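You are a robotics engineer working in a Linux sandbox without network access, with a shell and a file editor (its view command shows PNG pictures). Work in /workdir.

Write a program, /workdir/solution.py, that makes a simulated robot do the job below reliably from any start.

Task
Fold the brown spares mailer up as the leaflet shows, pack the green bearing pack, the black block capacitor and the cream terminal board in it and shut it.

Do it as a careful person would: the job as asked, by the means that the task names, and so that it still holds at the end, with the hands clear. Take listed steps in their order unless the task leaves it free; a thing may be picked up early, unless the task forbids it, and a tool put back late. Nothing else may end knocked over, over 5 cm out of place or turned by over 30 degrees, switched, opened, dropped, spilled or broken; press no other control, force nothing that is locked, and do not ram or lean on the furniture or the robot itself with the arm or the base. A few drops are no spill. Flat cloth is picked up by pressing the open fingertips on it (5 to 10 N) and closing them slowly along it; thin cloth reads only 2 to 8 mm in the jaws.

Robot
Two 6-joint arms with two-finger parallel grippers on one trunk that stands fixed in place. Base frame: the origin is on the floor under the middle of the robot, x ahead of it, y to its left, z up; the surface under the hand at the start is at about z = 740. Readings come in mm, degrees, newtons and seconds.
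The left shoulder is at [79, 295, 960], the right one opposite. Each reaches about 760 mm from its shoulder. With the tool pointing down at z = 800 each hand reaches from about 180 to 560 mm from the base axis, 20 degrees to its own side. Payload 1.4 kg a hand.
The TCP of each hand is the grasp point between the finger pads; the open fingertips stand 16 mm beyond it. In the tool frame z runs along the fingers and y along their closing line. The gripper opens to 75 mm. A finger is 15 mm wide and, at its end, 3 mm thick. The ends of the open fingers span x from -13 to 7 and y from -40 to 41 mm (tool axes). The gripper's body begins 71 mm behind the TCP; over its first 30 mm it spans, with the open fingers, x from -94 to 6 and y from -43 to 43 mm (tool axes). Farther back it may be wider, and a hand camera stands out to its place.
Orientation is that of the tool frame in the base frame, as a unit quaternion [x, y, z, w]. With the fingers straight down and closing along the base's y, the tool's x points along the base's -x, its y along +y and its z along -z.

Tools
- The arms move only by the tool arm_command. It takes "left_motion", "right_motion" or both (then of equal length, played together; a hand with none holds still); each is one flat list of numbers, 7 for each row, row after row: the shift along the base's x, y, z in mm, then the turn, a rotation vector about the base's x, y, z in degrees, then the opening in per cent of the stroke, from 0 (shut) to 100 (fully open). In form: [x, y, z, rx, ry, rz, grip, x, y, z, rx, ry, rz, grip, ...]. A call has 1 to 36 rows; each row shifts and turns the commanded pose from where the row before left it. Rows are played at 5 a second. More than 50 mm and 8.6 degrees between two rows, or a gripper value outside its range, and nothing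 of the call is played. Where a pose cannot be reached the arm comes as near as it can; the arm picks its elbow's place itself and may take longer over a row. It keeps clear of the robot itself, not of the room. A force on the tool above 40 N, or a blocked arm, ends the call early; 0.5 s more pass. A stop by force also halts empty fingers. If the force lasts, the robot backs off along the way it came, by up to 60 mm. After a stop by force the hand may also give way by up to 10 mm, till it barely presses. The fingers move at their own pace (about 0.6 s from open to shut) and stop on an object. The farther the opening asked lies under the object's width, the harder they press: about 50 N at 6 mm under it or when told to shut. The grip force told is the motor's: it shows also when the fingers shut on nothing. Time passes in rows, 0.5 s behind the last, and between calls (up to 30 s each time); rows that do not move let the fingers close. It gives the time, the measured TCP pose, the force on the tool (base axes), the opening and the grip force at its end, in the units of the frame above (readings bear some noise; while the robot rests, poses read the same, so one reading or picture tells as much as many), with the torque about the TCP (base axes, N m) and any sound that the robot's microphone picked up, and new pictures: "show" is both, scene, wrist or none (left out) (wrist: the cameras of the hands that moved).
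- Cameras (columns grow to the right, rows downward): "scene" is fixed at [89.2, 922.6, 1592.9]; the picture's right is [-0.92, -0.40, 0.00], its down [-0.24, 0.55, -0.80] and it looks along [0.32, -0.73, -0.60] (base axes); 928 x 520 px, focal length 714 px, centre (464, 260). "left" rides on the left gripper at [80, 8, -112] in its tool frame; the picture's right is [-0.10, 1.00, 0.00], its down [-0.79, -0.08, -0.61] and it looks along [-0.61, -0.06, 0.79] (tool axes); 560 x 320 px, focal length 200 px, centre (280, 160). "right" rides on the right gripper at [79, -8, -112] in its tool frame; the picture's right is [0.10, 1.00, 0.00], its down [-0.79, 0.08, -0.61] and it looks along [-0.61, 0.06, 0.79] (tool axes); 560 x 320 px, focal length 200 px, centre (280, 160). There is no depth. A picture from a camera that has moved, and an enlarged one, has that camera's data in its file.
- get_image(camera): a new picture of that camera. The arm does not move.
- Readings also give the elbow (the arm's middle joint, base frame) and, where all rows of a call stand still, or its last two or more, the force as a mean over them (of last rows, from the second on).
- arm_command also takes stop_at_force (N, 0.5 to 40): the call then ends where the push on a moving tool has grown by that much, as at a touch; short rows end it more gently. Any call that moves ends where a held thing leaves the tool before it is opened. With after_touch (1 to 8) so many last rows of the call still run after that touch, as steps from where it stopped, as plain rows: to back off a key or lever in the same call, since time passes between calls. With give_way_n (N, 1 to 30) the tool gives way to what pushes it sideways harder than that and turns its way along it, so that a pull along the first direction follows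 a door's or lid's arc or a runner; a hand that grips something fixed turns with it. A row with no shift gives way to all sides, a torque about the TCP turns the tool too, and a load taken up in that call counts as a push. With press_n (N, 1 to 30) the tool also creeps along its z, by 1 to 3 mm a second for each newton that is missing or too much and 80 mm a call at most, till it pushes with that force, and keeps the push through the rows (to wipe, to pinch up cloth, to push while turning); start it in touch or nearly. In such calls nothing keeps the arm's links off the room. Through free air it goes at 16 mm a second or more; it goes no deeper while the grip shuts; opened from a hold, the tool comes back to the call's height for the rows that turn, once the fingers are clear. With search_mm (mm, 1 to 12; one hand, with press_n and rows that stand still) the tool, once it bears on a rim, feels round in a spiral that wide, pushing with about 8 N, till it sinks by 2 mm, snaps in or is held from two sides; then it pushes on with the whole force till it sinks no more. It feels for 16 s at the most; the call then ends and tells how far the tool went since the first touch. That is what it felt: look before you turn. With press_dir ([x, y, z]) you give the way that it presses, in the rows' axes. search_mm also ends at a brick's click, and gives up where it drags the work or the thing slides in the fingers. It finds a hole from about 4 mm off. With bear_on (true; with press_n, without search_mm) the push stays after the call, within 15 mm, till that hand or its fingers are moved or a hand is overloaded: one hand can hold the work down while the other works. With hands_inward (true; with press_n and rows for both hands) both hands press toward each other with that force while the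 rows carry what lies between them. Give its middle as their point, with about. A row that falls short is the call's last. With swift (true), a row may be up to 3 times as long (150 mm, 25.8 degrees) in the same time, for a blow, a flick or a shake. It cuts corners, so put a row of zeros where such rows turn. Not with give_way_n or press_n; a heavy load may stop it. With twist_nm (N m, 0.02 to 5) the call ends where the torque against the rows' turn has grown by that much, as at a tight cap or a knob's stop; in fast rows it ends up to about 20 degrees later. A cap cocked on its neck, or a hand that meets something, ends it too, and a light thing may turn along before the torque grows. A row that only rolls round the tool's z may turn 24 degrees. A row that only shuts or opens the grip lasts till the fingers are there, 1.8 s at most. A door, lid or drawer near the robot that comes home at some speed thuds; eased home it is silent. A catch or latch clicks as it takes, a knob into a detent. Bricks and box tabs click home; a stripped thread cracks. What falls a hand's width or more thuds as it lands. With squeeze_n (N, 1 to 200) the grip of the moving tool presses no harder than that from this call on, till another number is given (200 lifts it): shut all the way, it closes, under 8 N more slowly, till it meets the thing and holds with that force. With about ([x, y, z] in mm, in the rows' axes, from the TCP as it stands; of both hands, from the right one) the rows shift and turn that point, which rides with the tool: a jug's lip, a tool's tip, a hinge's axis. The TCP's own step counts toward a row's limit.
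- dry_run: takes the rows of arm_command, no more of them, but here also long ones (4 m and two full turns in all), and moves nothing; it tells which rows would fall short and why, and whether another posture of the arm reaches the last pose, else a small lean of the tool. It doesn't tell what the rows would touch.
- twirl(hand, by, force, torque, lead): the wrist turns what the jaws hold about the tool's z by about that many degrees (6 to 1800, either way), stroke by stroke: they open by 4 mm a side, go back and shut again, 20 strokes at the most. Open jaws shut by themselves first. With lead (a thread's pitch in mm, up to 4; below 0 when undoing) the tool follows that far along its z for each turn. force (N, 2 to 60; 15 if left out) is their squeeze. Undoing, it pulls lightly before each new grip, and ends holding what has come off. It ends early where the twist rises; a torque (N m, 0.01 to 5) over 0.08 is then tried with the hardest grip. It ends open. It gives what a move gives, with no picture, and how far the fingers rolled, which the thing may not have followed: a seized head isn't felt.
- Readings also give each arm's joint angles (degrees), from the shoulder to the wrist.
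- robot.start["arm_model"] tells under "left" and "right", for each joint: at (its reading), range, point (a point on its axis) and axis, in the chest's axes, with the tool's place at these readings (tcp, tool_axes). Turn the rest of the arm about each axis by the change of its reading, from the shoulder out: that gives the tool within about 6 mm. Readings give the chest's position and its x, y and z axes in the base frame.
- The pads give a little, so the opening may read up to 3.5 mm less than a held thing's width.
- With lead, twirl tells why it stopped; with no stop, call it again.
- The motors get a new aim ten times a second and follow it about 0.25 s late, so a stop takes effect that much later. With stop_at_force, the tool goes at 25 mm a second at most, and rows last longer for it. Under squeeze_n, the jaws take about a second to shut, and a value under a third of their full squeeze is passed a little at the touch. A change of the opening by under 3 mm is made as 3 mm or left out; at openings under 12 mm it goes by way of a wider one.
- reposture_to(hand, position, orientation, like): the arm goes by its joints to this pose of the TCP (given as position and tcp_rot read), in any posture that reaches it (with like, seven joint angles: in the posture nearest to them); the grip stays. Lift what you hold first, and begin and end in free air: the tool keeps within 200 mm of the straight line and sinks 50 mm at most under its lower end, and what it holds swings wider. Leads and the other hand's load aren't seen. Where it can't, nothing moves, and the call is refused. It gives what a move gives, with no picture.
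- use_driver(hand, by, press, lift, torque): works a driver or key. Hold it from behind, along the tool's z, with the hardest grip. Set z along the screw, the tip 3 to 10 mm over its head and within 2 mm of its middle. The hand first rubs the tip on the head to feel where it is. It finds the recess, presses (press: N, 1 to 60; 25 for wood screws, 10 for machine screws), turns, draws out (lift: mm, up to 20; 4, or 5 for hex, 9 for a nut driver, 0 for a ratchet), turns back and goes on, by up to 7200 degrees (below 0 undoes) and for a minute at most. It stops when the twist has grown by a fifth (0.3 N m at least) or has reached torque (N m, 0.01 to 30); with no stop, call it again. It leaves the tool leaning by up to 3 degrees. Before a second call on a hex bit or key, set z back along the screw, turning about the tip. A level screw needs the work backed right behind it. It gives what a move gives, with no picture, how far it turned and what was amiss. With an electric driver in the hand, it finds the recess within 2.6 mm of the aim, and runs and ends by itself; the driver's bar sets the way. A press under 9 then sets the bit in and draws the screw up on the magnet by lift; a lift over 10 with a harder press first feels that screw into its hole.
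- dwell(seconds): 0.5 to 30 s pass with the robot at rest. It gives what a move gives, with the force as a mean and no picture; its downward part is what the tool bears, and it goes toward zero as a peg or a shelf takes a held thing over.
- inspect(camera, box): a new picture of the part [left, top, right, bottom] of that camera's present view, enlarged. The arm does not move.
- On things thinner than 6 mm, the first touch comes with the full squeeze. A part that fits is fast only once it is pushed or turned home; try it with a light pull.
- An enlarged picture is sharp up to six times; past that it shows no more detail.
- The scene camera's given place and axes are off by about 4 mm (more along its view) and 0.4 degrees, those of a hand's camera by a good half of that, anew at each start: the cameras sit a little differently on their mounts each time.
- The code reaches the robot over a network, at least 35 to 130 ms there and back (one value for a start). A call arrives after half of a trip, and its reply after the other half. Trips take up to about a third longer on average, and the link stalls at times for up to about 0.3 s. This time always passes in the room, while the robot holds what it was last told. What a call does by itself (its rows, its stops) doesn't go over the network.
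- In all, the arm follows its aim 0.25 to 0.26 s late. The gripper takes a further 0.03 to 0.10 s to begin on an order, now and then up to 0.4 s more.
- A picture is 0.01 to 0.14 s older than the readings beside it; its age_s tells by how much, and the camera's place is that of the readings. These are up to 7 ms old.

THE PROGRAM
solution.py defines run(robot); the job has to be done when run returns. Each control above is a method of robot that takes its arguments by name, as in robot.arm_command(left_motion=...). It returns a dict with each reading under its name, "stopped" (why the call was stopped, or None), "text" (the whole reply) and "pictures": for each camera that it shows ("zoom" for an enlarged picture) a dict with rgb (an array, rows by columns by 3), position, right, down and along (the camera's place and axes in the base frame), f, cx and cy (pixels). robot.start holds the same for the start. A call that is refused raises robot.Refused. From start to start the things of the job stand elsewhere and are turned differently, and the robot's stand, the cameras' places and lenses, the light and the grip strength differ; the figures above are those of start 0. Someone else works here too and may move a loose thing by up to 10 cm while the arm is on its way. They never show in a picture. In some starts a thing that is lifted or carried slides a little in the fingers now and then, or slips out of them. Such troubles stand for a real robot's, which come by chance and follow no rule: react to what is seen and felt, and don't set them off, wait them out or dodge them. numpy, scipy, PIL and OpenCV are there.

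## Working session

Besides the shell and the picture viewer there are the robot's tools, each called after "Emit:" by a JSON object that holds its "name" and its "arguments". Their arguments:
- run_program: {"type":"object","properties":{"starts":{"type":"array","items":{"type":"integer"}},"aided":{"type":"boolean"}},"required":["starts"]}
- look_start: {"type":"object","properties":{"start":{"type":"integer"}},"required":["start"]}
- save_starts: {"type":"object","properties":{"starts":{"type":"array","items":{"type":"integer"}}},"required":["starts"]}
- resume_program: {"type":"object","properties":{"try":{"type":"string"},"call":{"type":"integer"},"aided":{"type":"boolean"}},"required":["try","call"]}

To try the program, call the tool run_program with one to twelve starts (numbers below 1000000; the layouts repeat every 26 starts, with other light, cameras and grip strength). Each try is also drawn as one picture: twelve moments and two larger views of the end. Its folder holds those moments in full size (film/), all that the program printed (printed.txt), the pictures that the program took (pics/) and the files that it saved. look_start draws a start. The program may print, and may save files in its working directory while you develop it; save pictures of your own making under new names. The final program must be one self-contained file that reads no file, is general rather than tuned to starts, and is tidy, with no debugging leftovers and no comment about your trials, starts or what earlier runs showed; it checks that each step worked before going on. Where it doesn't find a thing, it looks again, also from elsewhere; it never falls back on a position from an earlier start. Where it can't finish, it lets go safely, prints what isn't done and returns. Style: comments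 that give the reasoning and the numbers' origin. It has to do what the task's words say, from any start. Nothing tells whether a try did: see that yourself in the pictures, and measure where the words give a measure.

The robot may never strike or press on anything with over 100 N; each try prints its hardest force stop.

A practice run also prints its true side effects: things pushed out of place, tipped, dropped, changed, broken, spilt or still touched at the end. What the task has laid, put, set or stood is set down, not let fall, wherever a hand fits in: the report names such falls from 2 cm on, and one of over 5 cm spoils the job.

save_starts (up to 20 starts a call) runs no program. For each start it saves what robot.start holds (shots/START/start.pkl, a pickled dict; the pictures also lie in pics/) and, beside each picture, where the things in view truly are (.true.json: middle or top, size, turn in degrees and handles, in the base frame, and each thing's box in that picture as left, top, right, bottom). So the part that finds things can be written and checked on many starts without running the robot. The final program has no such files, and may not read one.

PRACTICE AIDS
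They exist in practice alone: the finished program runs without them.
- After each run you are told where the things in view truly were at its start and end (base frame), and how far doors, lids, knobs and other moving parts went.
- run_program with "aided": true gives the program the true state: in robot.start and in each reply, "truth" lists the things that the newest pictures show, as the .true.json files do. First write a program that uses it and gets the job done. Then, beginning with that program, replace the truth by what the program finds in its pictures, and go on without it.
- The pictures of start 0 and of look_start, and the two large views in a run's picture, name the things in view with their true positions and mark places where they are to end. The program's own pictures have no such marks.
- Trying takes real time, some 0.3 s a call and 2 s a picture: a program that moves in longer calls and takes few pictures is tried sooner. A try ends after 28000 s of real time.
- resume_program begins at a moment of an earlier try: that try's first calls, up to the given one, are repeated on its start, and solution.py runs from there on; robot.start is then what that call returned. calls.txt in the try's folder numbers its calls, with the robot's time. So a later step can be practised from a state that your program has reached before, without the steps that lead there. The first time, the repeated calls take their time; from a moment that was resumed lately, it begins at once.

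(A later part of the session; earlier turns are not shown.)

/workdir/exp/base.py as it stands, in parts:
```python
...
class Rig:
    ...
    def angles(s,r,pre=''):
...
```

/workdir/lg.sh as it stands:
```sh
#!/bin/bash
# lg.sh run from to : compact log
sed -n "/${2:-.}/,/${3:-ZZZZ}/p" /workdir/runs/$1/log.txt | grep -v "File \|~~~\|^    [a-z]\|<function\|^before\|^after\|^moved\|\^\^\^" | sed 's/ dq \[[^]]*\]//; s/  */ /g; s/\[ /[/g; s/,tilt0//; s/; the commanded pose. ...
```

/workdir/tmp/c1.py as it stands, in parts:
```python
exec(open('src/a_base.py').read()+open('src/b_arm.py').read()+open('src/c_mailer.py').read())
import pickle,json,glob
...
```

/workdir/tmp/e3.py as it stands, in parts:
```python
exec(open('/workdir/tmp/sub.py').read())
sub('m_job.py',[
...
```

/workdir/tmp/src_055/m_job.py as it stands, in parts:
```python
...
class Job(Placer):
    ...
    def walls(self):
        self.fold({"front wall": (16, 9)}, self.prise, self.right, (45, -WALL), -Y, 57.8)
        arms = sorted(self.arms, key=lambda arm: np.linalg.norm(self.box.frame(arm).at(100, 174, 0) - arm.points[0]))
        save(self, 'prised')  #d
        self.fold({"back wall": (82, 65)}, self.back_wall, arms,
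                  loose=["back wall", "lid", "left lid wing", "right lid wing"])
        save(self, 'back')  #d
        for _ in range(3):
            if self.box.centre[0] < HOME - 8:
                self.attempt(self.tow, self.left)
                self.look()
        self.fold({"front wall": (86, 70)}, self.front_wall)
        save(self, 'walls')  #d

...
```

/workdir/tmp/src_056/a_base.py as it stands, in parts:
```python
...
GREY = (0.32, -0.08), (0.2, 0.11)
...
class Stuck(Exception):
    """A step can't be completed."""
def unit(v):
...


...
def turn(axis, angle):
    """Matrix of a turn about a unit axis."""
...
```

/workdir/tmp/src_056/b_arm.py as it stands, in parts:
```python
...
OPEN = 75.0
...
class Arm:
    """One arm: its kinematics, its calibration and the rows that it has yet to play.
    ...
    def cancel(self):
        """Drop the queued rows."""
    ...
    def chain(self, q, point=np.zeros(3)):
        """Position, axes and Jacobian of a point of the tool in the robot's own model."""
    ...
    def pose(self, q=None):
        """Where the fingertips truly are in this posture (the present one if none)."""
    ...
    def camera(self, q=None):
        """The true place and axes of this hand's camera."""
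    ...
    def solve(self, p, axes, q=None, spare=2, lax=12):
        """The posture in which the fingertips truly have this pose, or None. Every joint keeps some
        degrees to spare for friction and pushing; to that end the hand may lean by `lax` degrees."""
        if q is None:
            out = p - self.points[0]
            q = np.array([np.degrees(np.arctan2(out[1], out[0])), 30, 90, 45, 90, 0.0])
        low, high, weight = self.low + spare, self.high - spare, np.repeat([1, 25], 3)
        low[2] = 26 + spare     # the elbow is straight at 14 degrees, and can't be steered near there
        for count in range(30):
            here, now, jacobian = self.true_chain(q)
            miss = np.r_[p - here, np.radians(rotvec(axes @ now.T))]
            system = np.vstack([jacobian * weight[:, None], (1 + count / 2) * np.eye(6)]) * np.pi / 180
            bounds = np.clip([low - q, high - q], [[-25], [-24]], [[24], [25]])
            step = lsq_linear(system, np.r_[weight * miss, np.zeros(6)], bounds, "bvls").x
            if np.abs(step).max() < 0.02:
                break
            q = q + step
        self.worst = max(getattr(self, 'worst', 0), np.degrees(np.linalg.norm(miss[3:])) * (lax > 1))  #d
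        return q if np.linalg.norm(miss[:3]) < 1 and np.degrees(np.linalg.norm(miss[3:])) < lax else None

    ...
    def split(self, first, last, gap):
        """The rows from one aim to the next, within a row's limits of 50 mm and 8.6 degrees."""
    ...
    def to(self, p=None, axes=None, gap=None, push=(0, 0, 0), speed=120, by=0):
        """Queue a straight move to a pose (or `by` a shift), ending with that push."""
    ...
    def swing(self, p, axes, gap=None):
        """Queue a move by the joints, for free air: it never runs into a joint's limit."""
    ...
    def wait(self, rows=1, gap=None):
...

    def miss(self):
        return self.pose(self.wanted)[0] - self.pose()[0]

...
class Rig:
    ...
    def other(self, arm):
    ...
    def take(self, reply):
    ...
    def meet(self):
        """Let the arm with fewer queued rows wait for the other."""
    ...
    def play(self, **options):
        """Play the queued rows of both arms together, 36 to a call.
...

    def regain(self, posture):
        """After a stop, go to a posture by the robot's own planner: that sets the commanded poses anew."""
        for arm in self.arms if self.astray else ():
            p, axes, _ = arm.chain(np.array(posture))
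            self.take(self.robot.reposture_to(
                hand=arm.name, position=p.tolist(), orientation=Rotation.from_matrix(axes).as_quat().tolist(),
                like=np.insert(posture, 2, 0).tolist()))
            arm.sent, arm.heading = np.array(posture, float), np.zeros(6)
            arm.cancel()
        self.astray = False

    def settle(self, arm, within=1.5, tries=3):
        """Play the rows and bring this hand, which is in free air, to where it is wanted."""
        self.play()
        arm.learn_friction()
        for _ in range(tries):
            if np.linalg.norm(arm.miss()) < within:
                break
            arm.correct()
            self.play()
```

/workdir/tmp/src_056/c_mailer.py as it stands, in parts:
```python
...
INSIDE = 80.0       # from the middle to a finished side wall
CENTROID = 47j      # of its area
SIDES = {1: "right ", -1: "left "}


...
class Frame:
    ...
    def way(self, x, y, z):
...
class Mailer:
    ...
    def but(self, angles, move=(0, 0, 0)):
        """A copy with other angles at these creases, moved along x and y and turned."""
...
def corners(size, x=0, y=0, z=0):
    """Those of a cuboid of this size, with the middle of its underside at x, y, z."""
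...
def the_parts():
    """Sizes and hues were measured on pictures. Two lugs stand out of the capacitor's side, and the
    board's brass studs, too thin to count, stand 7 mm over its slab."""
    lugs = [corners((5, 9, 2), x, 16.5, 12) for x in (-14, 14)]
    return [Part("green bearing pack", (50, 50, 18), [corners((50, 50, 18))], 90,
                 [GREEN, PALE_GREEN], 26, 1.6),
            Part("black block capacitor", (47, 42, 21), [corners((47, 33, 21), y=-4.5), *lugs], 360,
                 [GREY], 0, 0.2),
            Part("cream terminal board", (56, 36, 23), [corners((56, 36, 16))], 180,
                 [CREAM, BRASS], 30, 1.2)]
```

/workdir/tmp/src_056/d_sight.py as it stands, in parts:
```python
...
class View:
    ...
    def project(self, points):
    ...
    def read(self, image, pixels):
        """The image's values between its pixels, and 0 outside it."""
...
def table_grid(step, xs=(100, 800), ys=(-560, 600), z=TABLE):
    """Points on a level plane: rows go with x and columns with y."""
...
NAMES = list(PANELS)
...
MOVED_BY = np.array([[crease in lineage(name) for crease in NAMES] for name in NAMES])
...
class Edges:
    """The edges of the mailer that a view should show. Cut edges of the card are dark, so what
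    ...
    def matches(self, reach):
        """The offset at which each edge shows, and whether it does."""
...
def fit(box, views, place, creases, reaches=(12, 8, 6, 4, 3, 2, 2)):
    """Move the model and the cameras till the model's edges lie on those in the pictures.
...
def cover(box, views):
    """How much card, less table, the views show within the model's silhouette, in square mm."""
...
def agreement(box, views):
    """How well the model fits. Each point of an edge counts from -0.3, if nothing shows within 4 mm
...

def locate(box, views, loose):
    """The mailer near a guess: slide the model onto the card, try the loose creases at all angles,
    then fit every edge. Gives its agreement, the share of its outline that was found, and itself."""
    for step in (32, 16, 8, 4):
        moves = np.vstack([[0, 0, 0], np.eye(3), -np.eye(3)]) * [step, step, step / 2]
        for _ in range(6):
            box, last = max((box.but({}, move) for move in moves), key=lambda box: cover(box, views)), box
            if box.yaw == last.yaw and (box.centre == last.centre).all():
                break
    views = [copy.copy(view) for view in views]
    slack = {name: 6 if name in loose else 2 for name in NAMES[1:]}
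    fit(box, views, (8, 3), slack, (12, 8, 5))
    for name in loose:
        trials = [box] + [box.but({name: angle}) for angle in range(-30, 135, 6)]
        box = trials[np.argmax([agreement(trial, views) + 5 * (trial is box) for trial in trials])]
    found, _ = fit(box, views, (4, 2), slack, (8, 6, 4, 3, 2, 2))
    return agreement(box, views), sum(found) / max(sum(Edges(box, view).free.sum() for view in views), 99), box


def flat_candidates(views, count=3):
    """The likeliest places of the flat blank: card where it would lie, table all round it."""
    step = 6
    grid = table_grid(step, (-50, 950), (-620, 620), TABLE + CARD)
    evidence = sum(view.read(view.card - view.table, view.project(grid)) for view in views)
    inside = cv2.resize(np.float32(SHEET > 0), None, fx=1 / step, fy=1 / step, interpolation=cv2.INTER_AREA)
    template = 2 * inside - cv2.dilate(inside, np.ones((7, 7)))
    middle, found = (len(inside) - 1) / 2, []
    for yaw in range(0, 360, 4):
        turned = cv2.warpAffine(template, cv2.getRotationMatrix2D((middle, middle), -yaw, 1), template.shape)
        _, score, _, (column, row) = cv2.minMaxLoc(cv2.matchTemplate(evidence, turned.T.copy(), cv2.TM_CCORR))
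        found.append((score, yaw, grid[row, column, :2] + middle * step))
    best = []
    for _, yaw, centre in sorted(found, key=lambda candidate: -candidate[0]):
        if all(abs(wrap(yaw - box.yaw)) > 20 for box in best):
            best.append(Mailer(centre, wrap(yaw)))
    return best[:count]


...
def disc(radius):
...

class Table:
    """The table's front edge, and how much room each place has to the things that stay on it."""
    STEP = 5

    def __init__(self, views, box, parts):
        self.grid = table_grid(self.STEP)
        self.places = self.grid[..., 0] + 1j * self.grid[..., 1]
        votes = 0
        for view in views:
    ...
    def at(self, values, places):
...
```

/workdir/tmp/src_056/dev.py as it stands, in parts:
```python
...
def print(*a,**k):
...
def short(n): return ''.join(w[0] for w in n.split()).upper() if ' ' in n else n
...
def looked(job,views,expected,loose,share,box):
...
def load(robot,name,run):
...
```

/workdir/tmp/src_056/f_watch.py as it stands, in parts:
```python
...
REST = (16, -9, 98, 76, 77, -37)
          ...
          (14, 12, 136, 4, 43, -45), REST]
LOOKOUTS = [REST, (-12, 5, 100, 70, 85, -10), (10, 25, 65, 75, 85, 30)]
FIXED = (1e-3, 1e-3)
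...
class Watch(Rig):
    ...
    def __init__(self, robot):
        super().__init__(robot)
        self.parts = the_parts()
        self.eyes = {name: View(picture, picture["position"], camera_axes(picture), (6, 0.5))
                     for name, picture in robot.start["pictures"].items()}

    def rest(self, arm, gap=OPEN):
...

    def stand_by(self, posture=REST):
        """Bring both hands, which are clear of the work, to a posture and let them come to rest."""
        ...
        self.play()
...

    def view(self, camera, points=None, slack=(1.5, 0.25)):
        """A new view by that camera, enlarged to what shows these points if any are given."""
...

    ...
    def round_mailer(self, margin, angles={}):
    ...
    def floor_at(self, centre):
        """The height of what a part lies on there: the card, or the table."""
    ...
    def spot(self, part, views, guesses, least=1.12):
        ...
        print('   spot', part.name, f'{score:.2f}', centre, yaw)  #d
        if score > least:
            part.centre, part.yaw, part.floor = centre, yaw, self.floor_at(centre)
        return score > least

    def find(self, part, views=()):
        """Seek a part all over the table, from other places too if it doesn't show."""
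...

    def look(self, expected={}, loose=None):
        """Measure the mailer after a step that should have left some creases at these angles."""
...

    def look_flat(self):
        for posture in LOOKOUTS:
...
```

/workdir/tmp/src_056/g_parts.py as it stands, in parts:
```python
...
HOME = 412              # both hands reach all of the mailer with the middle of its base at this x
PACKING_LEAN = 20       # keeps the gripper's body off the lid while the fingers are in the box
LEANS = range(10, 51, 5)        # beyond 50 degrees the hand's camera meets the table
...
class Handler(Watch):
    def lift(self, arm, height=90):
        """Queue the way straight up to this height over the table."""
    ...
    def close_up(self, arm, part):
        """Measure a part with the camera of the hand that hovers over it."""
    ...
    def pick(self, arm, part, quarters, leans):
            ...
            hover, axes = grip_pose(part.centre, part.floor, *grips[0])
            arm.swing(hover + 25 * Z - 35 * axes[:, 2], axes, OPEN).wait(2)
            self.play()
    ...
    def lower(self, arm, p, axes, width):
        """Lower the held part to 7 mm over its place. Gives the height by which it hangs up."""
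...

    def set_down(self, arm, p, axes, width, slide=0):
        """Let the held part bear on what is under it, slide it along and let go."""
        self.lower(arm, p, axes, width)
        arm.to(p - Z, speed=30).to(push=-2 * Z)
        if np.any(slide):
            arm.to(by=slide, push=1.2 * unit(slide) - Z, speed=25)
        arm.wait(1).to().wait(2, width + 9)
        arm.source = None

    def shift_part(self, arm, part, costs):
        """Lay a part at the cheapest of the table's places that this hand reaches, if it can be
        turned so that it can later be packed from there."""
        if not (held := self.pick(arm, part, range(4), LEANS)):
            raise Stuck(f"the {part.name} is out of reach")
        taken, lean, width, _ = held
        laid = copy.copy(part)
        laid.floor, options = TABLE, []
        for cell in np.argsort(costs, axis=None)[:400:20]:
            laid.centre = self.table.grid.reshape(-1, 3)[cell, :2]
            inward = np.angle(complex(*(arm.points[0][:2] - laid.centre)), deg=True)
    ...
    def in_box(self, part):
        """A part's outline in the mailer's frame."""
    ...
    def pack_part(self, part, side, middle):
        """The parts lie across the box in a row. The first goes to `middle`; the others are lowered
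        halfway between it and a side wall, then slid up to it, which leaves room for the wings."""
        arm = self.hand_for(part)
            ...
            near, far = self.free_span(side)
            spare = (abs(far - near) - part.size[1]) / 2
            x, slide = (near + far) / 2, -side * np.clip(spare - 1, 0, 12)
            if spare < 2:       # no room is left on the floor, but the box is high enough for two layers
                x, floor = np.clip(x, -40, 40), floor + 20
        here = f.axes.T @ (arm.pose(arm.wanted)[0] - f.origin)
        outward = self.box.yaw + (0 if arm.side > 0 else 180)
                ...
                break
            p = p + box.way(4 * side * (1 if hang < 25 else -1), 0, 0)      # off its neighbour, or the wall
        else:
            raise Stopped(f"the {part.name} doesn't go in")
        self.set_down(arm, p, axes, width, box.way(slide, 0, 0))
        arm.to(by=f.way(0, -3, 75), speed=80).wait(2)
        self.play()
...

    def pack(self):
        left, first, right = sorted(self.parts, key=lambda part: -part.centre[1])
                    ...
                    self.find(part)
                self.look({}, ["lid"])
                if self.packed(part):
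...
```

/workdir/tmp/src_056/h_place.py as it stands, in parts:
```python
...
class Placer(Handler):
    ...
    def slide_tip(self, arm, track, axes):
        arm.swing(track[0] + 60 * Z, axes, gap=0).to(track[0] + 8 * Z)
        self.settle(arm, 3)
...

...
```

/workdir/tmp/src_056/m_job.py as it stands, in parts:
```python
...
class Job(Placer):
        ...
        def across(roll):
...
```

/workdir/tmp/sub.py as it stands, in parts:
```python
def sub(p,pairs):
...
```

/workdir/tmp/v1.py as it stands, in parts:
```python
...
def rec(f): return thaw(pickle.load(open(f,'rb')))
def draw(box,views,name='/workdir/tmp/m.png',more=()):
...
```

```bash
cd /workdir; cat tmp/sub.py; cat > tmp/e1.py <<'E'
import re
s=open('/workdir/src/d_sight.py').read()
a=s.index('def locate('); b=s.index('def flat_candidates')
s=s[:a]+'''def doubtful(box, views):
    """The creases beyond which the views show under 70 % of the edges that they should."""
    shown, found = np.zeros((2, len(NAMES)))
    for view in views:
        edges = Edges(box, view)
        if len(edges.points):
            _, there = edges.matches(max(1.5, 2.5 * np.median(edges.scale)))
            np.add.at(shown, edges.panels, 1)
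            np.add.at(found, edges.panels, there)
    return [name for name, part, whole in zip(NAMES, found @ MOVED_BY, shown @ MOVED_BY) if part < 0.7 * whole]


def locate(box, views, worked, free):
    """The mailer near a guess. The model is slid onto the card; the creases that were just `worked`
    are tried at all angles, and so are those of the `free` ones that don't fit; then every edge is
    fitted. Gives the agreement, the share of the outline that was found, and the mailer."""
    for step in (32, 16, 8, 4):
        moves = np.vstack([[0, 0, 0], np.eye(3), -np.eye(3)]) * [step, step, step / 2]
        for _ in range(6):
            box, last = max((box.but({}, move) for move in moves), key=lambda box: cover(box, views)), box
            if box.yaw == last.yaw and (box.centre == last.centre).all():
                break
    views = [copy.copy(view) for view in views]
    slack = {name: 6 if name in worked else 3 if name in free else 0.3 for name in NAMES[1:]}

    def swung(names):
        """The mailer with the one of these creases turned that fits best, if that gains 5 points."""
        trials = [box] + [box.but({name: angle}) for name in names for angle in range(-36, 135, 6)]
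        return trials[np.argmax([agreement(trial, views) + 5 * (trial is box) for trial in trials])]

    fit(box, views, (8, 3), slack, (12, 8, 5))
    for name in worked:
        box = swung([name])
    for _ in range(4):
        fit(box, views, (4, 2), slack, (8, 5, 3))
        box, last = swung([name for name in doubtful(box, views) if name in free]), box
        if box is last:
            break
    found, _ = fit(box, views, (4, 2), slack, (6, 4, 3, 2, 2))
    return agreement(box, views), sum(found) / max(sum(Edges(box, view).free.sum() for view in views), 99), box


'''+s[b:]
a=s.index('class Table:')
s=s[:a]+'''def turned_round(view, centre, yaw, floor):
    """Whether the capacitor lies the other way round. Its lugs are small and often hidden, but its
    top has a line of print 5 mm high on their side and one half as high on the other."""
    top = table_grid(0.5, (-19, 19), (-17.5, 9), 21) @ turn(Z, yaw).T + [*centre, floor]
    ink = cv2.morphologyEx(np.log(view.read(view.light, view.project(top)) + 4), cv2.MORPH_TOPHAT, disc(9))
    far, near = np.array_split(np.convolve(ink.mean(0), np.ones(10), "same"), 2)
    return far.max() > 1.2 * near.max()


'''+s[a:]
open('/workdir/src/d_sight.py','w').write(s)
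E
python3 tmp/e1.py
cat > tmp/v7.py <<'E'
exec(open('/workdir/tmp/v1.py').read())
for s in sys.argv[2:]:
    box=None; free=set(NAMES[1:]); out=[]; t0=time.process_time(); last=None
    for f in sorted(glob.glob(f'/workdir/runs/{sys.argv[1]}_start{s}/look*.pkl')):
        D=rec(f); t=D['true']; V=D['views']; ex=dict(D['expected']); n=int(f[-7:-4])
        if box is None: box=D['box']
        if 'front wall' in ex and ex['front wall']>50: ex|={'left front ear':-18,'right front ear':-18}
        side=[k[:-10] for k in ex if 'outer' in k]
        if side: ex|={'front wall':88,'back wall':89,side[0]+'front ear':90,side[0]+'back ear':90}|({'lid':-27} if side[0]=='right ' else {})
        worked=[k for k in D['expected'] if 'top' not in k and not(side and 'inner' in k)]
        score,share,b=locate(box.but(ex),V,worked,free)
        if share<0.8 or any(abs(b.angles[k]-ex[k])>15 for k in worked): score,share,b=max((score,share,b),locate(box,V,worked,free),key=lambda m:m[0])
        if side and b.angles[side[0]+'outer wall']>80:
            free-={side[0]+k for k in('outer wall','wall top','inner wall','front ear','back ear')}; b=b.but({k:v for k,v in ex.items() if k not in free})
        box=b
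        bad=[f'{short(k)}{t.angles[k]:.0f}:{b.angles[k]:.0f}' for k in NAMES if abs(b.angles[k]-t.angles[k])>(4 if k in worked else 9)]
        if bad or share<.8: out.append(f"{n}[{' '.join(map(short,worked))}] {share:.2f} "+' '.join(bad))
    print(s,f'cpu {time.process_time()-t0:.0f}:',' | '.join(out),flush=True)
E
(OMP_NUM_THREADS=1 timeout 550 python3 tmp/v7.py 056 18 11 5 0 1 4 > tmp/o1.txt 2>&1 &  OMP_NUM_THREADS=1 timeout 550 python3 tmp/v7.py 056 6 8 12 15 22 > tmp/o2.txt 2>&1; wait); cat tmp/o1.txt tmp/o2.txt
```

```text
def sub(p,pairs):
    p='/workdir/src/'+p; s=open(p).read()
    for a,b in pairs:
        if isinstance(a,tuple): i=s.index(a[0]); j=s.index(a[1],i) if a[1] else len(s); s=s[:i]+b+s[j:]
        else:
            assert s.count(a)==1,(p,a,s.count(a)); s=s.replace(a,b)
    open(p,'w').write(s)
18 cpu 21: 93[FW] 0.91 FW1:5 | 180[BW] 0.87 BW144:82 lid-22:-8 RBE0:-9 LBE-21:-7 | 196[FW] 0.87 FW146:87 | 209[RFE RBE] 0.88 RFE88:81 | 239[LFE LBE] 0.91 LFE88:84 | 257[LIW] 0.90 LIW2:7
11 cpu 107: 126[BW] 0.87 BW137:77 lid-18:-4 | 153[RFE RBE] 0.88 RFE86:78 | 412[lid tuck] 0.79 tuck73:78 | 451[lid tuck] 0.06 lid33:102 tuck108:78 | 454[lid tuck] 0.07 lid33:89 tuck108:84 | 458[lid tuck] 0.03 lid33:90 tuck108:90 | 462[lid tuck] 0.00 lid33:90 tuck108:84 LLW93:-12
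5 cpu 60: 140[BW] 0.91 BW138:78 lid-16:-3 | 162[FW] 0.88 FW144:86 | 358[tuck] 0.84 tuck54:50 | 423[lid tuck] 0.91 tuck88:84
0 cpu 129: 154[BW] 0.91 BW136:77 lid-13:1 | 162[] 0.94 BW78:68 | 179[FW] 0.91 FW147:88 | 193[RFE RBE] 0.89 RFE87:81 | 210[RIW] 0.91 RIW3:8 | 227[RIW] 0.91 RIW7:13 | 298[LOW] 0.44 FW88:72 RLW25:42 | 301[LOW] 0.86 RLW25:38 | 320[ROW] 0.83 RLW22:34 | 427[tuck] 0.86 lid-19:-10 | 463[lid tuck] 0.90 tuck72:100
1 cpu 126: 161[BW] 0.96 BW136:77 lid-16:-3 | 189[RFE RBE] 0.94 RFE85:90 | 221[LFE LBE] 0.91 LFE87:82 | 264[LOW] 0.89 LWT30:80 LIW27:-29 | 267[LOW] 0.88 LWT30:78 LIW27:-28 | 290[LOW] 0.83 LOW74:63 LWT37:83 LIW27:-11 | 293[LOW] 0.78 LWT37:82 LIW27:-10 | 303[LOW] 0.85 LOW74:63 LWT37:81 LIW27:-9 | 306[LOW] 0.81 LWT37:81 LIW27:-8 | 322[LOW] 0.76 LOW74:63 LWT37:83 LIW27:-10
4 cpu 10: 119[BW] 0.94 BW137:77 lid-17:-3 | 146[FW] 0.91 FW151:89 | 183[FW] 0.88 FW113:75
6 cpu 62: 161[BW] 0.87 BW137:78 lid-12:1 | 185[FW] 0.92 FW146:87 | 199[RFE RBE] 0.88 RBE75:65 | 229[LFE LBE] 0.94 LFE90:96 | 236[LFE LBE] 0.64 LFE90:0 LBE56:50 | 239[LFE LBE] 0.73 LFE90:105 LBE56:49 | 257[LFE LBE] 0.64 BW8:-3 LFE90:108 LBE56:49 LOW0:-9 | 260[LFE LBE] 0.74 BW8:-4 LFE90:106 LBE56:48 LOW0:-9 | 276[LFE LBE] 0.62 BW8:-6 LFE90:105 LBE56:49 LOW0:-11 | 279[LFE LBE] 0.74 BW8:-6 LFE90:104 LBE56:49 LOW0:-10
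8 cpu 26: 221[BW] 0.84 BW136:77 lid-14:1 | 236[FW] 0.93 FW147:86 | 276[LFE LBE] 0.93 LBE90:83 | 324[LOW] 0.79 
12 cpu 26: 123[FW] 0.84 FW0:5 | 184[BW] 0.93 BW139:79 lid-15:0 RBE-9:1 | 225[RIW] 0.89 RIW7:12
15 cpu 334: 156[BW] 0.91 BW136:75 | 323[LOW] 0.80 LWT33:79 LIW69:97 | 348[LOW] 0.32 FW83:123 lid-7:86 RBE85:6 LOW52:45 LWT34:79 LIW70:-30 | 351[LOW] 0.39 FW83:123 lid-7:87 RBE85:6 RWT1:11 LFE87:103 LOW52:46 LWT34:78 LIW70:-31 | 355[LOW] 0.42 FW83:124 lid-7:84 RBE85:-6 RLW1:19 LFE87:103 LOW52:39 LWT34:102 LIW70:-31 | 359[LOW] 0.37 BW75:84 lid-7:105 RBE85:-7 ROW1:66 RIW20:0 RLW1:19 LOW52:90 LWT34:82 LIW70:98
22 cpu 35: 135[BW] 0.95 BW138:78 lid-14:2 RBE-8:2 | 143[] 0.97 BW80:70 | 155[FW] 0.91 FW143:87 | 373[tuck] 0.87 tuck54:50 | 439[lid tuck] 0.92 tuck99:104
```

```bash
cd /workdir; cat > tmp/v8.py <<'E'
exec(open('/workdir/tmp/v1.py').read())
rows=[]
for a in sys.argv[1:]:
    r,s,n=a.split(':'); D=rec(f'/workdir/runs/{r}_start{s}/look{int(n):03d}.pkl'); views=D['views']; box=D['true'].but({})
    fit(box,views,(4,2),{n:1 for n in NAMES[1:]},(6,4,3,2,2)); print('true',round(agreement(box,views)),{short(k):round(v) for k,v in box.angles.items() if k in('lid','tuck','back wall')})
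    for L in range(-6,7,3): print([round(agreement(box.but({'lid':box.angles['lid']+L,'tuck':box.angles['tuck']+T}),views)) for T in range(-12,37,4)])
    draw(box,views); rows.append(cv2.imread('/workdir/tmp/m.png'))
cv2.imwrite('/workdir/tmp/m.png',np.vstack(rows))
E
OMP_NUM_THREADS=1 timeout 200 python3 tmp/v8.py 056:0:427 056:0:463; ./lg.sh 056_start0 'CHECKPOINT flaps' | cut -c1-170 | grep -v '^ \(green\|black\)' | head -12
```

```text
true 2717 {'BW': 91, 'lid': -16, 'tuck': 57}
[2458, 2458, 2463, 2462, 2476, 2491, 2493, 2502, 2525, 2521, 2511, 2498, 2492]
[2536, 2534, 2542, 2557, 2585, 2585, 2582, 2582, 2574, 2559, 2548, 2542, 2536]
[2652, 2667, 2696, 2717, 2717, 2694, 2664, 2647, 2635, 2625, 2618, 2612, 2610]
[2685, 2721, 2735, 2706, 2678, 2638, 2623, 2616, 2605, 2597, 2591, 2586, 2586]
[2576, 2568, 2523, 2512, 2479, 2472, 2465, 2460, 2455, 2451, 2447, 2449, 2447]
true 2012 {'BW': 91, 'lid': 21, 'tuck': 72}
[1747, 1753, 1760, 1764, 1772, 1779, 1780, 1786, 1786, 1786, 1783, 1783, 1779]
[1884, 1891, 1896, 1907, 1915, 1921, 1925, 1923, 1917, 1927, 1923, 1935, 1926]
[1997, 2007, 2013, 2012, 2008, 2005, 2000, 1995, 1990, 2007, 2022, 2015, 2011]
[1955, 1949, 1941, 1930, 1923, 1914, 1905, 1911, 1908, 1910, 1905, 1908, 1909]
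[1852, 1840, 1831, 1835, 1829, 1830, 1827, 1814, 1814, 1822, 1817, 1821, 1822]

CHECKPOINT flaps call 427
== flaps done, cpu 11
[31 113] c441 t902 box(408,0,-83) BW91 lid18 tuck118  r tip [3.9 6.6 123.1] miss [-0.4 -21.2 -1.3] F [0.1 -0.7 -2. ] gap 50.4
[53] c448 t908 box(401,-1,-83) lid37 tuck123
 cream [405.7 -51.7 754. ] yaw 5.0 in box [51.2 -1.3 14. ] 88 tilt 0  r tip [3.1 -13. 96.6] miss [3.3 -20.5 -16.3] F [-0. -1.5 -3.3] gap 50.4
[65] c453 t912 box(399,-1,-83) lid48  r tip [3.4 -21.3 84.5] miss [4.6 -17.8 -21. ] F [-0.6 -0. -4.9] gap 50.6
[shut] c455 t914 box(399,-1,-83) lid32 tuck102  r tip [2.5 -12.2 79.5] miss [5.8 -47.5 -31.8] F [-3.4 -1.6 -16.8] gap 72.7
[look lid tuck] c460 t928 box(359,-14,-83) lid20 tuck72
 cream [365.7 -64.7 754. ] yaw 6.0 in box [51.5 0.7 14. ] 89 tilt 0  share 0.87 (360,-13,-83) lid20 tuck72 | d(1.2,0.3,-0.1) FW+4 RFE-7 RBE-8 RWT-4 RIW-5 LFE-7 LIW-4
[look lid tuck] c463 t928 box(359,-14,-83)   share 0.88 (359,-14,-83) lid21 tuck75 | d(0.4,0.2,-0.2) FW+5 tuck+3 RFE-7 RBE-8 RWT-4 RIW-5 LFE-7 LIW-5
RETRY ['lid']
```

View /workdir/tmp/m.png

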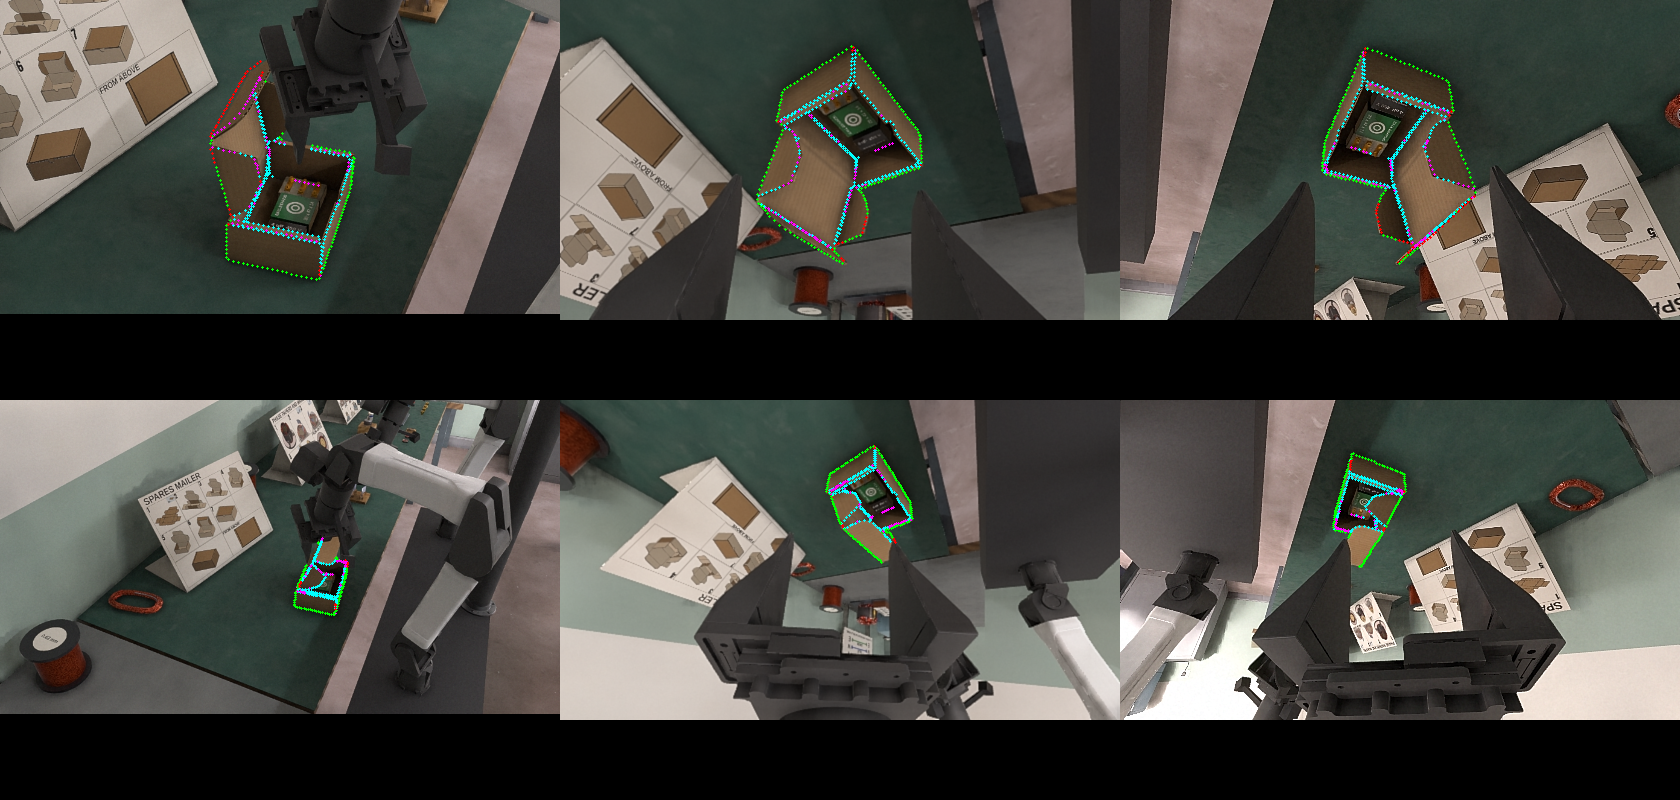

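```bash
cd /workdir
cat > tmp/k9.py <<'E'
exec(open('/workdir/tmp/v1.py').read())
st=pickle.load(open('/workdir/shots/0/start.pkl','rb'))
for n in('left','right'):
    a=Arm(st,n)
    for P in [*LOOKOUTS,(16-a.side*35,*REST[1:])]:
        q=np.array(P,float); p,ax=a.pose(q); print(n,P,p,'wrist',p+ax@[-45,0,-260],'cam',a.camera(q)[0])
import json
for s in (0,3,11,18):
    T=json.load(open(glob.glob(f'/workdir/shots/{s}/pics/*scene.true.json')[0])); T=T if isinstance(T,list) else T.get('things',T)
    print(s,[(t['name'],t.get('centre') or t.get('top'),t.get('size')) for t in T if 'mailer' not in t['name'] and not re.search('bearing|capac|terminal',t['name'])])
E
OMP_NUM_THREADS=1 timeout 100 python3 tmp/k9.py; ./lg.sh 056_start2 . | grep -i -B1 -A1 "meet\|Refused" | cut -c1-260 | head -20
```

```text
left (16, -9, 98, 76, 77, -37) [ 300.   215.6 1024.2] wrist [ 280.8  254.2 1284.6] cam [ 241.5  316.2 1119.1]
left (-12, 5, 100, 70, 85, -10) [328.5 348.7 955.7] wrist [ 349.5  368.3 1218. ] cam [ 238.5  362.5 1075.1]
left (10, 25, 65, 75, 85, 30) [451.3 192.9 999.5] wrist [ 434.8  241.2 1258.4] cam [ 347.9  189.3 1108.3]
left (51, -9, 98, 76, 77, -37) [ 208.2   93.2 1024.2] wrist [ 214.6  135.8 1284.6] cam [ 218.   209.2 1119.1]
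right (16, -9, 98, 76, 77, -37) [ 299.9 -215.7 1024.1] wrist [ 280.8 -254.2 1284.4] cam [ 240.5 -317.  1119.3]
right (-12, 5, 100, 70, 85, -10) [ 328.4 -348.7  955.6] wrist [ 349.5 -368.3 1217.9] cam [ 237.5 -362.1 1075.6]
right (10, 25, 65, 75, 85, 30) [ 451.4 -192.9  999.4] wrist [ 434.9 -241.2 1258.3] cam [ 347.  -188.7 1108.7]
right (-19, -9, 98, 76, 77, -37) [ 304.9 -368.5 1024.1] wrist [ 267.1 -389.1 1284.4] cam [ 198.1 -417.4 1119.3]
0 []
3 []
11 []
18 []
 err [0.9 0.5] -1.0
 !! 24 left hand OOR: row 13 (row 13: the arm would meet the other arm; short by 36.0 mm and 3.0 degrees)
TROUBLE Stopped('an arm fell short of its pose')
--
TROUBLE Stopped('stopped in row 11 (right hand): the force on the tool passed its limit at 40 N (the readings are from after the stop)
 !! 69 right hand OOR: row 9 (row 9: the arm would meet the other arm; short by 13.0 mm and 0.0 degrees)
Traceback (most recent call last):
--
 like=np.insert(posture, 2, 0).tolist()))
Refused: it found no way there; nothing moved
```

```bash
cd /workdir; cat > tmp/e2.py <<'E'
exec(open('/workdir/tmp/sub.py').read())
sub('b_arm.py',[
("        self.worst = max(getattr(self, 'worst', 0), np.degrees(np.linalg.norm(miss[3:])) * (lax > 1))  #d\n",""),
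('''    def miss(self):
''','''    def across(self):
        """How far the fingertips, as last queued, are beyond the line 60 mm short of the middle."""
        return self.side * self.pose(self.wanted)[0][1] + 60

    def miss(self):
'''),
(('    def regain(self','    def settle('),'''    def regain(self, posture):
        """After a stop, go to a posture by the robot's own planner: that sets the commanded poses
        anew. Where it finds no way, the measured poses stand in for them till the next time."""
        with suppress(self.robot.Refused):
            for arm in sorted(self.arms, key=Arm.across, reverse=True) if self.astray else ():
                p, axes, _ = arm.chain(np.array(posture))
                self.take(self.robot.reposture_to(
                    hand=arm.name, position=p.tolist(), like=np.insert(posture, 2, 0).tolist(),
                    orientation=Rotation.from_matrix(axes).as_quat().tolist()))
                arm.sent, arm.heading = np.array(posture, float), np.zeros(6)
                arm.cancel()
            self.astray = False

'''),
])
sub('f_watch.py',[
('''LOOKOUTS = [REST,''','''ASIDE = (-19, *REST[1:])    # leaves the other hand the whole table
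LOOKOUTS = [REST,'''),
('''        self.parts = the_parts()
''','''        self.parts = the_parts()
        self.free = set(NAMES[1:])      # the creases that are not locked yet
'''),
(('    def stand_by(','    def view('),'''    def give_room(self, arm):
        self.other(arm).posture(ASIDE)

    def stand_by(self, posture=REST):
        """Bring both hands, which are clear of the work, to a posture and let them come to rest.
        One that is across on the other's side goes first."""
        for arm in sorted(self.arms, key=Arm.across, reverse=True):
            first = arm.across() > 0
            if arm.rows or np.abs(arm.wanted - posture).max() > 1:
                arm.posture(posture, OPEN).wait(2)
            if first:
                self.meet()
        self.play()
        self.regain(posture)

'''),
('''        if score > least:
            part.centre, part.yaw, part.floor = centre, yaw, self.floor_at(centre)
''','''        if score > least:
            part.centre, part.yaw, part.floor = centre, yaw, self.floor_at(centre)
            if part.period == 360 and len(views) == 1 and turned_round(views[0], centre, yaw, part.floor):
                part.centre, part.yaw = centre - turn(Z, yaw)[:2, 1] * LUGS, yaw + 180
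'''),
(('    def look(self','    def look_flat('),'''    def look(self, expected={}, worked=()):
        """Measure the mailer after a step that worked some creases and should have left these
        angles. If it isn't where it was, it is sought in whole pictures and from other places."""
        points = np.vstack([self.round_mailer(60), self.round_mailer(60, expected)])
        for posture in [REST, *LOOKOUTS]:
            views = self.views(points, posture)
            score, share, box = locate(self.box.but(expected), views, worked, self.free)
            if share < 0.8 or any(abs(box.angles[name] - expected[name]) > 15 for name in worked):
                score, share, box = max((score, share, box), locate(self.box, views, worked, self.free),
                                        key=lambda match: match[0])
            self.looked(views, expected, worked, share, box)  #d
            if share > 0.7 and (points is None or np.linalg.norm(box.centre - self.box.centre) < 40):
                self.box = box
                return
            points = None
        raise Stuck("the mailer was lost from sight")

'''),
])
sub('c_mailer.py',[
('''CENTROID = 47j      # of its area
''','''CENTROID = 47j      # of its area
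LUGS = 9.0          # how far they stand out of the capacitor
'''),
('''corners((5, 9, 2), x, 16.5, 12)''','''corners((5, LUGS, 2), x, 16.5, 12)'''),
('''[corners((47, 33, 21), y=-4.5), *lugs], 360,
                 [GREY], 0, 0.2)''','''[corners((47, 33, 21), y=-LUGS / 2), *lugs],
                 360, [GREY], 0, 0.2)'''),
])
sub('h_place.py',[
('''        arm.swing(track[0] + 60 * Z, axes, gap=0)''','''        self.give_room(arm)
        arm.swing(track[0] + 60 * Z, axes, gap=0)'''),
])
sub('g_parts.py',[
('''            arm.swing(hover + 25 * Z''','''            self.give_room(arm)
            arm.swing(hover + 25 * Z'''),
(('    def set_down(','    def shift_part('),'''    def set_down(self, arm, p, axes, width, slide=0):
        """Let the held part bear on what is under it, slide it along and let go."""
        self.lower(arm, p, axes, width)
        arm.to(p - Z, speed=30).to(push=-2 * Z)
        if np.any(slide):
            self.slide_part(arm, p - Z + slide, unit(slide))
        arm.wait(1).to().wait(2, width + 9)
        arm.source = None

    def slide_part(self, arm, p, way):
        """A part slides under about 1 N, and each one that it meets takes as much again."""
        for force in (1.2, 2, 2.8):
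            arm.to(p, push=force * way - Z, speed=25).wait(1)
            self.play()
            print('   slid, short by %.1f' % (arm.miss() @ way))  #d
            if arm.miss() @ way < 1.5:
                break

'''),
('''        """The parts lie across the box in a row. The first goes to `middle`; the others are lowered
        halfway between it and a side wall, then slid up to it, which leaves room for the wings."""''',
'''        """The parts lie across the box in a row. The first goes to `middle`; the others are lowered
        halfway between it and a side wall, then slid to their end of the row, clear of the wings."""'''),
('''            spare = (abs(far - near) - part.size[1]) / 2
            x, slide = (near + far) / 2, -side * np.clip(spare - 1, 0, 12)
            if spare < 2:       # no room is left on the floor, but the box is high enough for two layers
                x, floor = np.clip(x, -40, 40), floor + 20
''','''            x = (near + far) / 2
            slide = -side * max(0, side * x + part.size[1] / 2 - ROW)
            if abs(far - near) < part.size[1] + 4:      # no room on the floor, but enough for two layers
                x, slide, floor = np.clip(x, -40, 40), 0, floor + 20
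'''),
('''            p = p + box.way(4 * side * (1 if hang < 25 else -1), 0, 0)      # off its neighbour, or the wall
''','''            aside = 4 * side * (1 if hang < 25 else -1)     # off its neighbour, or off the wall
            p, x, slide = p + box.way(aside, 0, 0), x + aside, slide - aside
'''),
(('''        arm.to(by=f.way(0, -3, 75), speed=80).wait(2)''','    def pack(self'),'''        p = p + box.way(slide, 0, 0)
        for _ in range(3):
            part.centre, part.yaw, part.floor = box.at(x + slide, -3, 0)[:2], self.box.yaw + 90, floor
            arm.to(p + f.way(0, -3, 75), speed=80).wait(2)
            self.play()
            self.close_up(arm, part)
            out = np.max(side * self.in_box(part)[:, 0]) - ROW
            print('   out', out)  #d
            if out < 4.5 or _ == 2:
                break
            arm.to(p + 3 * Z, speed=70).wait(4, 0)
            p = p - box.way(side * out, 0, 0)
            self.slide_part(arm, p, box.way(-side, 0, 0))
            arm.to().wait(2, width + 9)
        self.lift(arm, 130)

'''),
('''                self.look({}, ["lid"])''','''                self.look()'''),
('''PACKING_LEAN = 20 ''','''ROW = 65                # half the packed row's length with 2 mm of play; the wings come down at 73
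PACKING_LEAN = 20 '''),
])
E
python3 tmp/e2.py; grep -n "loose" src/*.py | cut -c1-150
```

```text
src/dev.py:61:def looked(job,views,expected,loose,share,box):
src/dev.py:62:    record(job,'look',views,expected=expected,loose=loose,found=box); tag=' '.join(map(short,expected)); job.robot.seen=set(job.robot.T)
src/dev.py:63:    print(f'      share {share:.2f}',f'({box.centre[0]:.0f},{box.centre[1]:.0f},{box.yaw:.0f})',' '.join(f'{short(n)}{box.angles[n]:.0f}
src/m_job.py:6:    def fold(self, creases, step, *details, loose=None):
src/m_job.py:12:            self.look(expected, loose)
src/m_job.py:218:        self.fold({"back wall": (27, 19)}, self.lift_lid, arm, loose=["back wall", "lid", wing])
src/m_job.py:219:        self.fold({"back wall": (82, 65)}, self.crease_back, arm, loose=["back wall", "lid"])
src/m_job.py:225:        self.fold({"front wall": (88, 80)}, self.crease_front, self.right, loose=["front wall", "back wall"])
src/m_job.py:394:            self.fold(ears, self.fold_ears, arm, loose=["front wall", "back wall", *ears])
src/m_job.py:495:            self.fold({wing: (93, 89)}, self.fold_wing, arm, loose=["lid", wing])
src/m_job.py:497:        self.fold({"tuck": (53, 40)}, self.crease_tuck, self.left, loose=["lid", "tuck"])
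```

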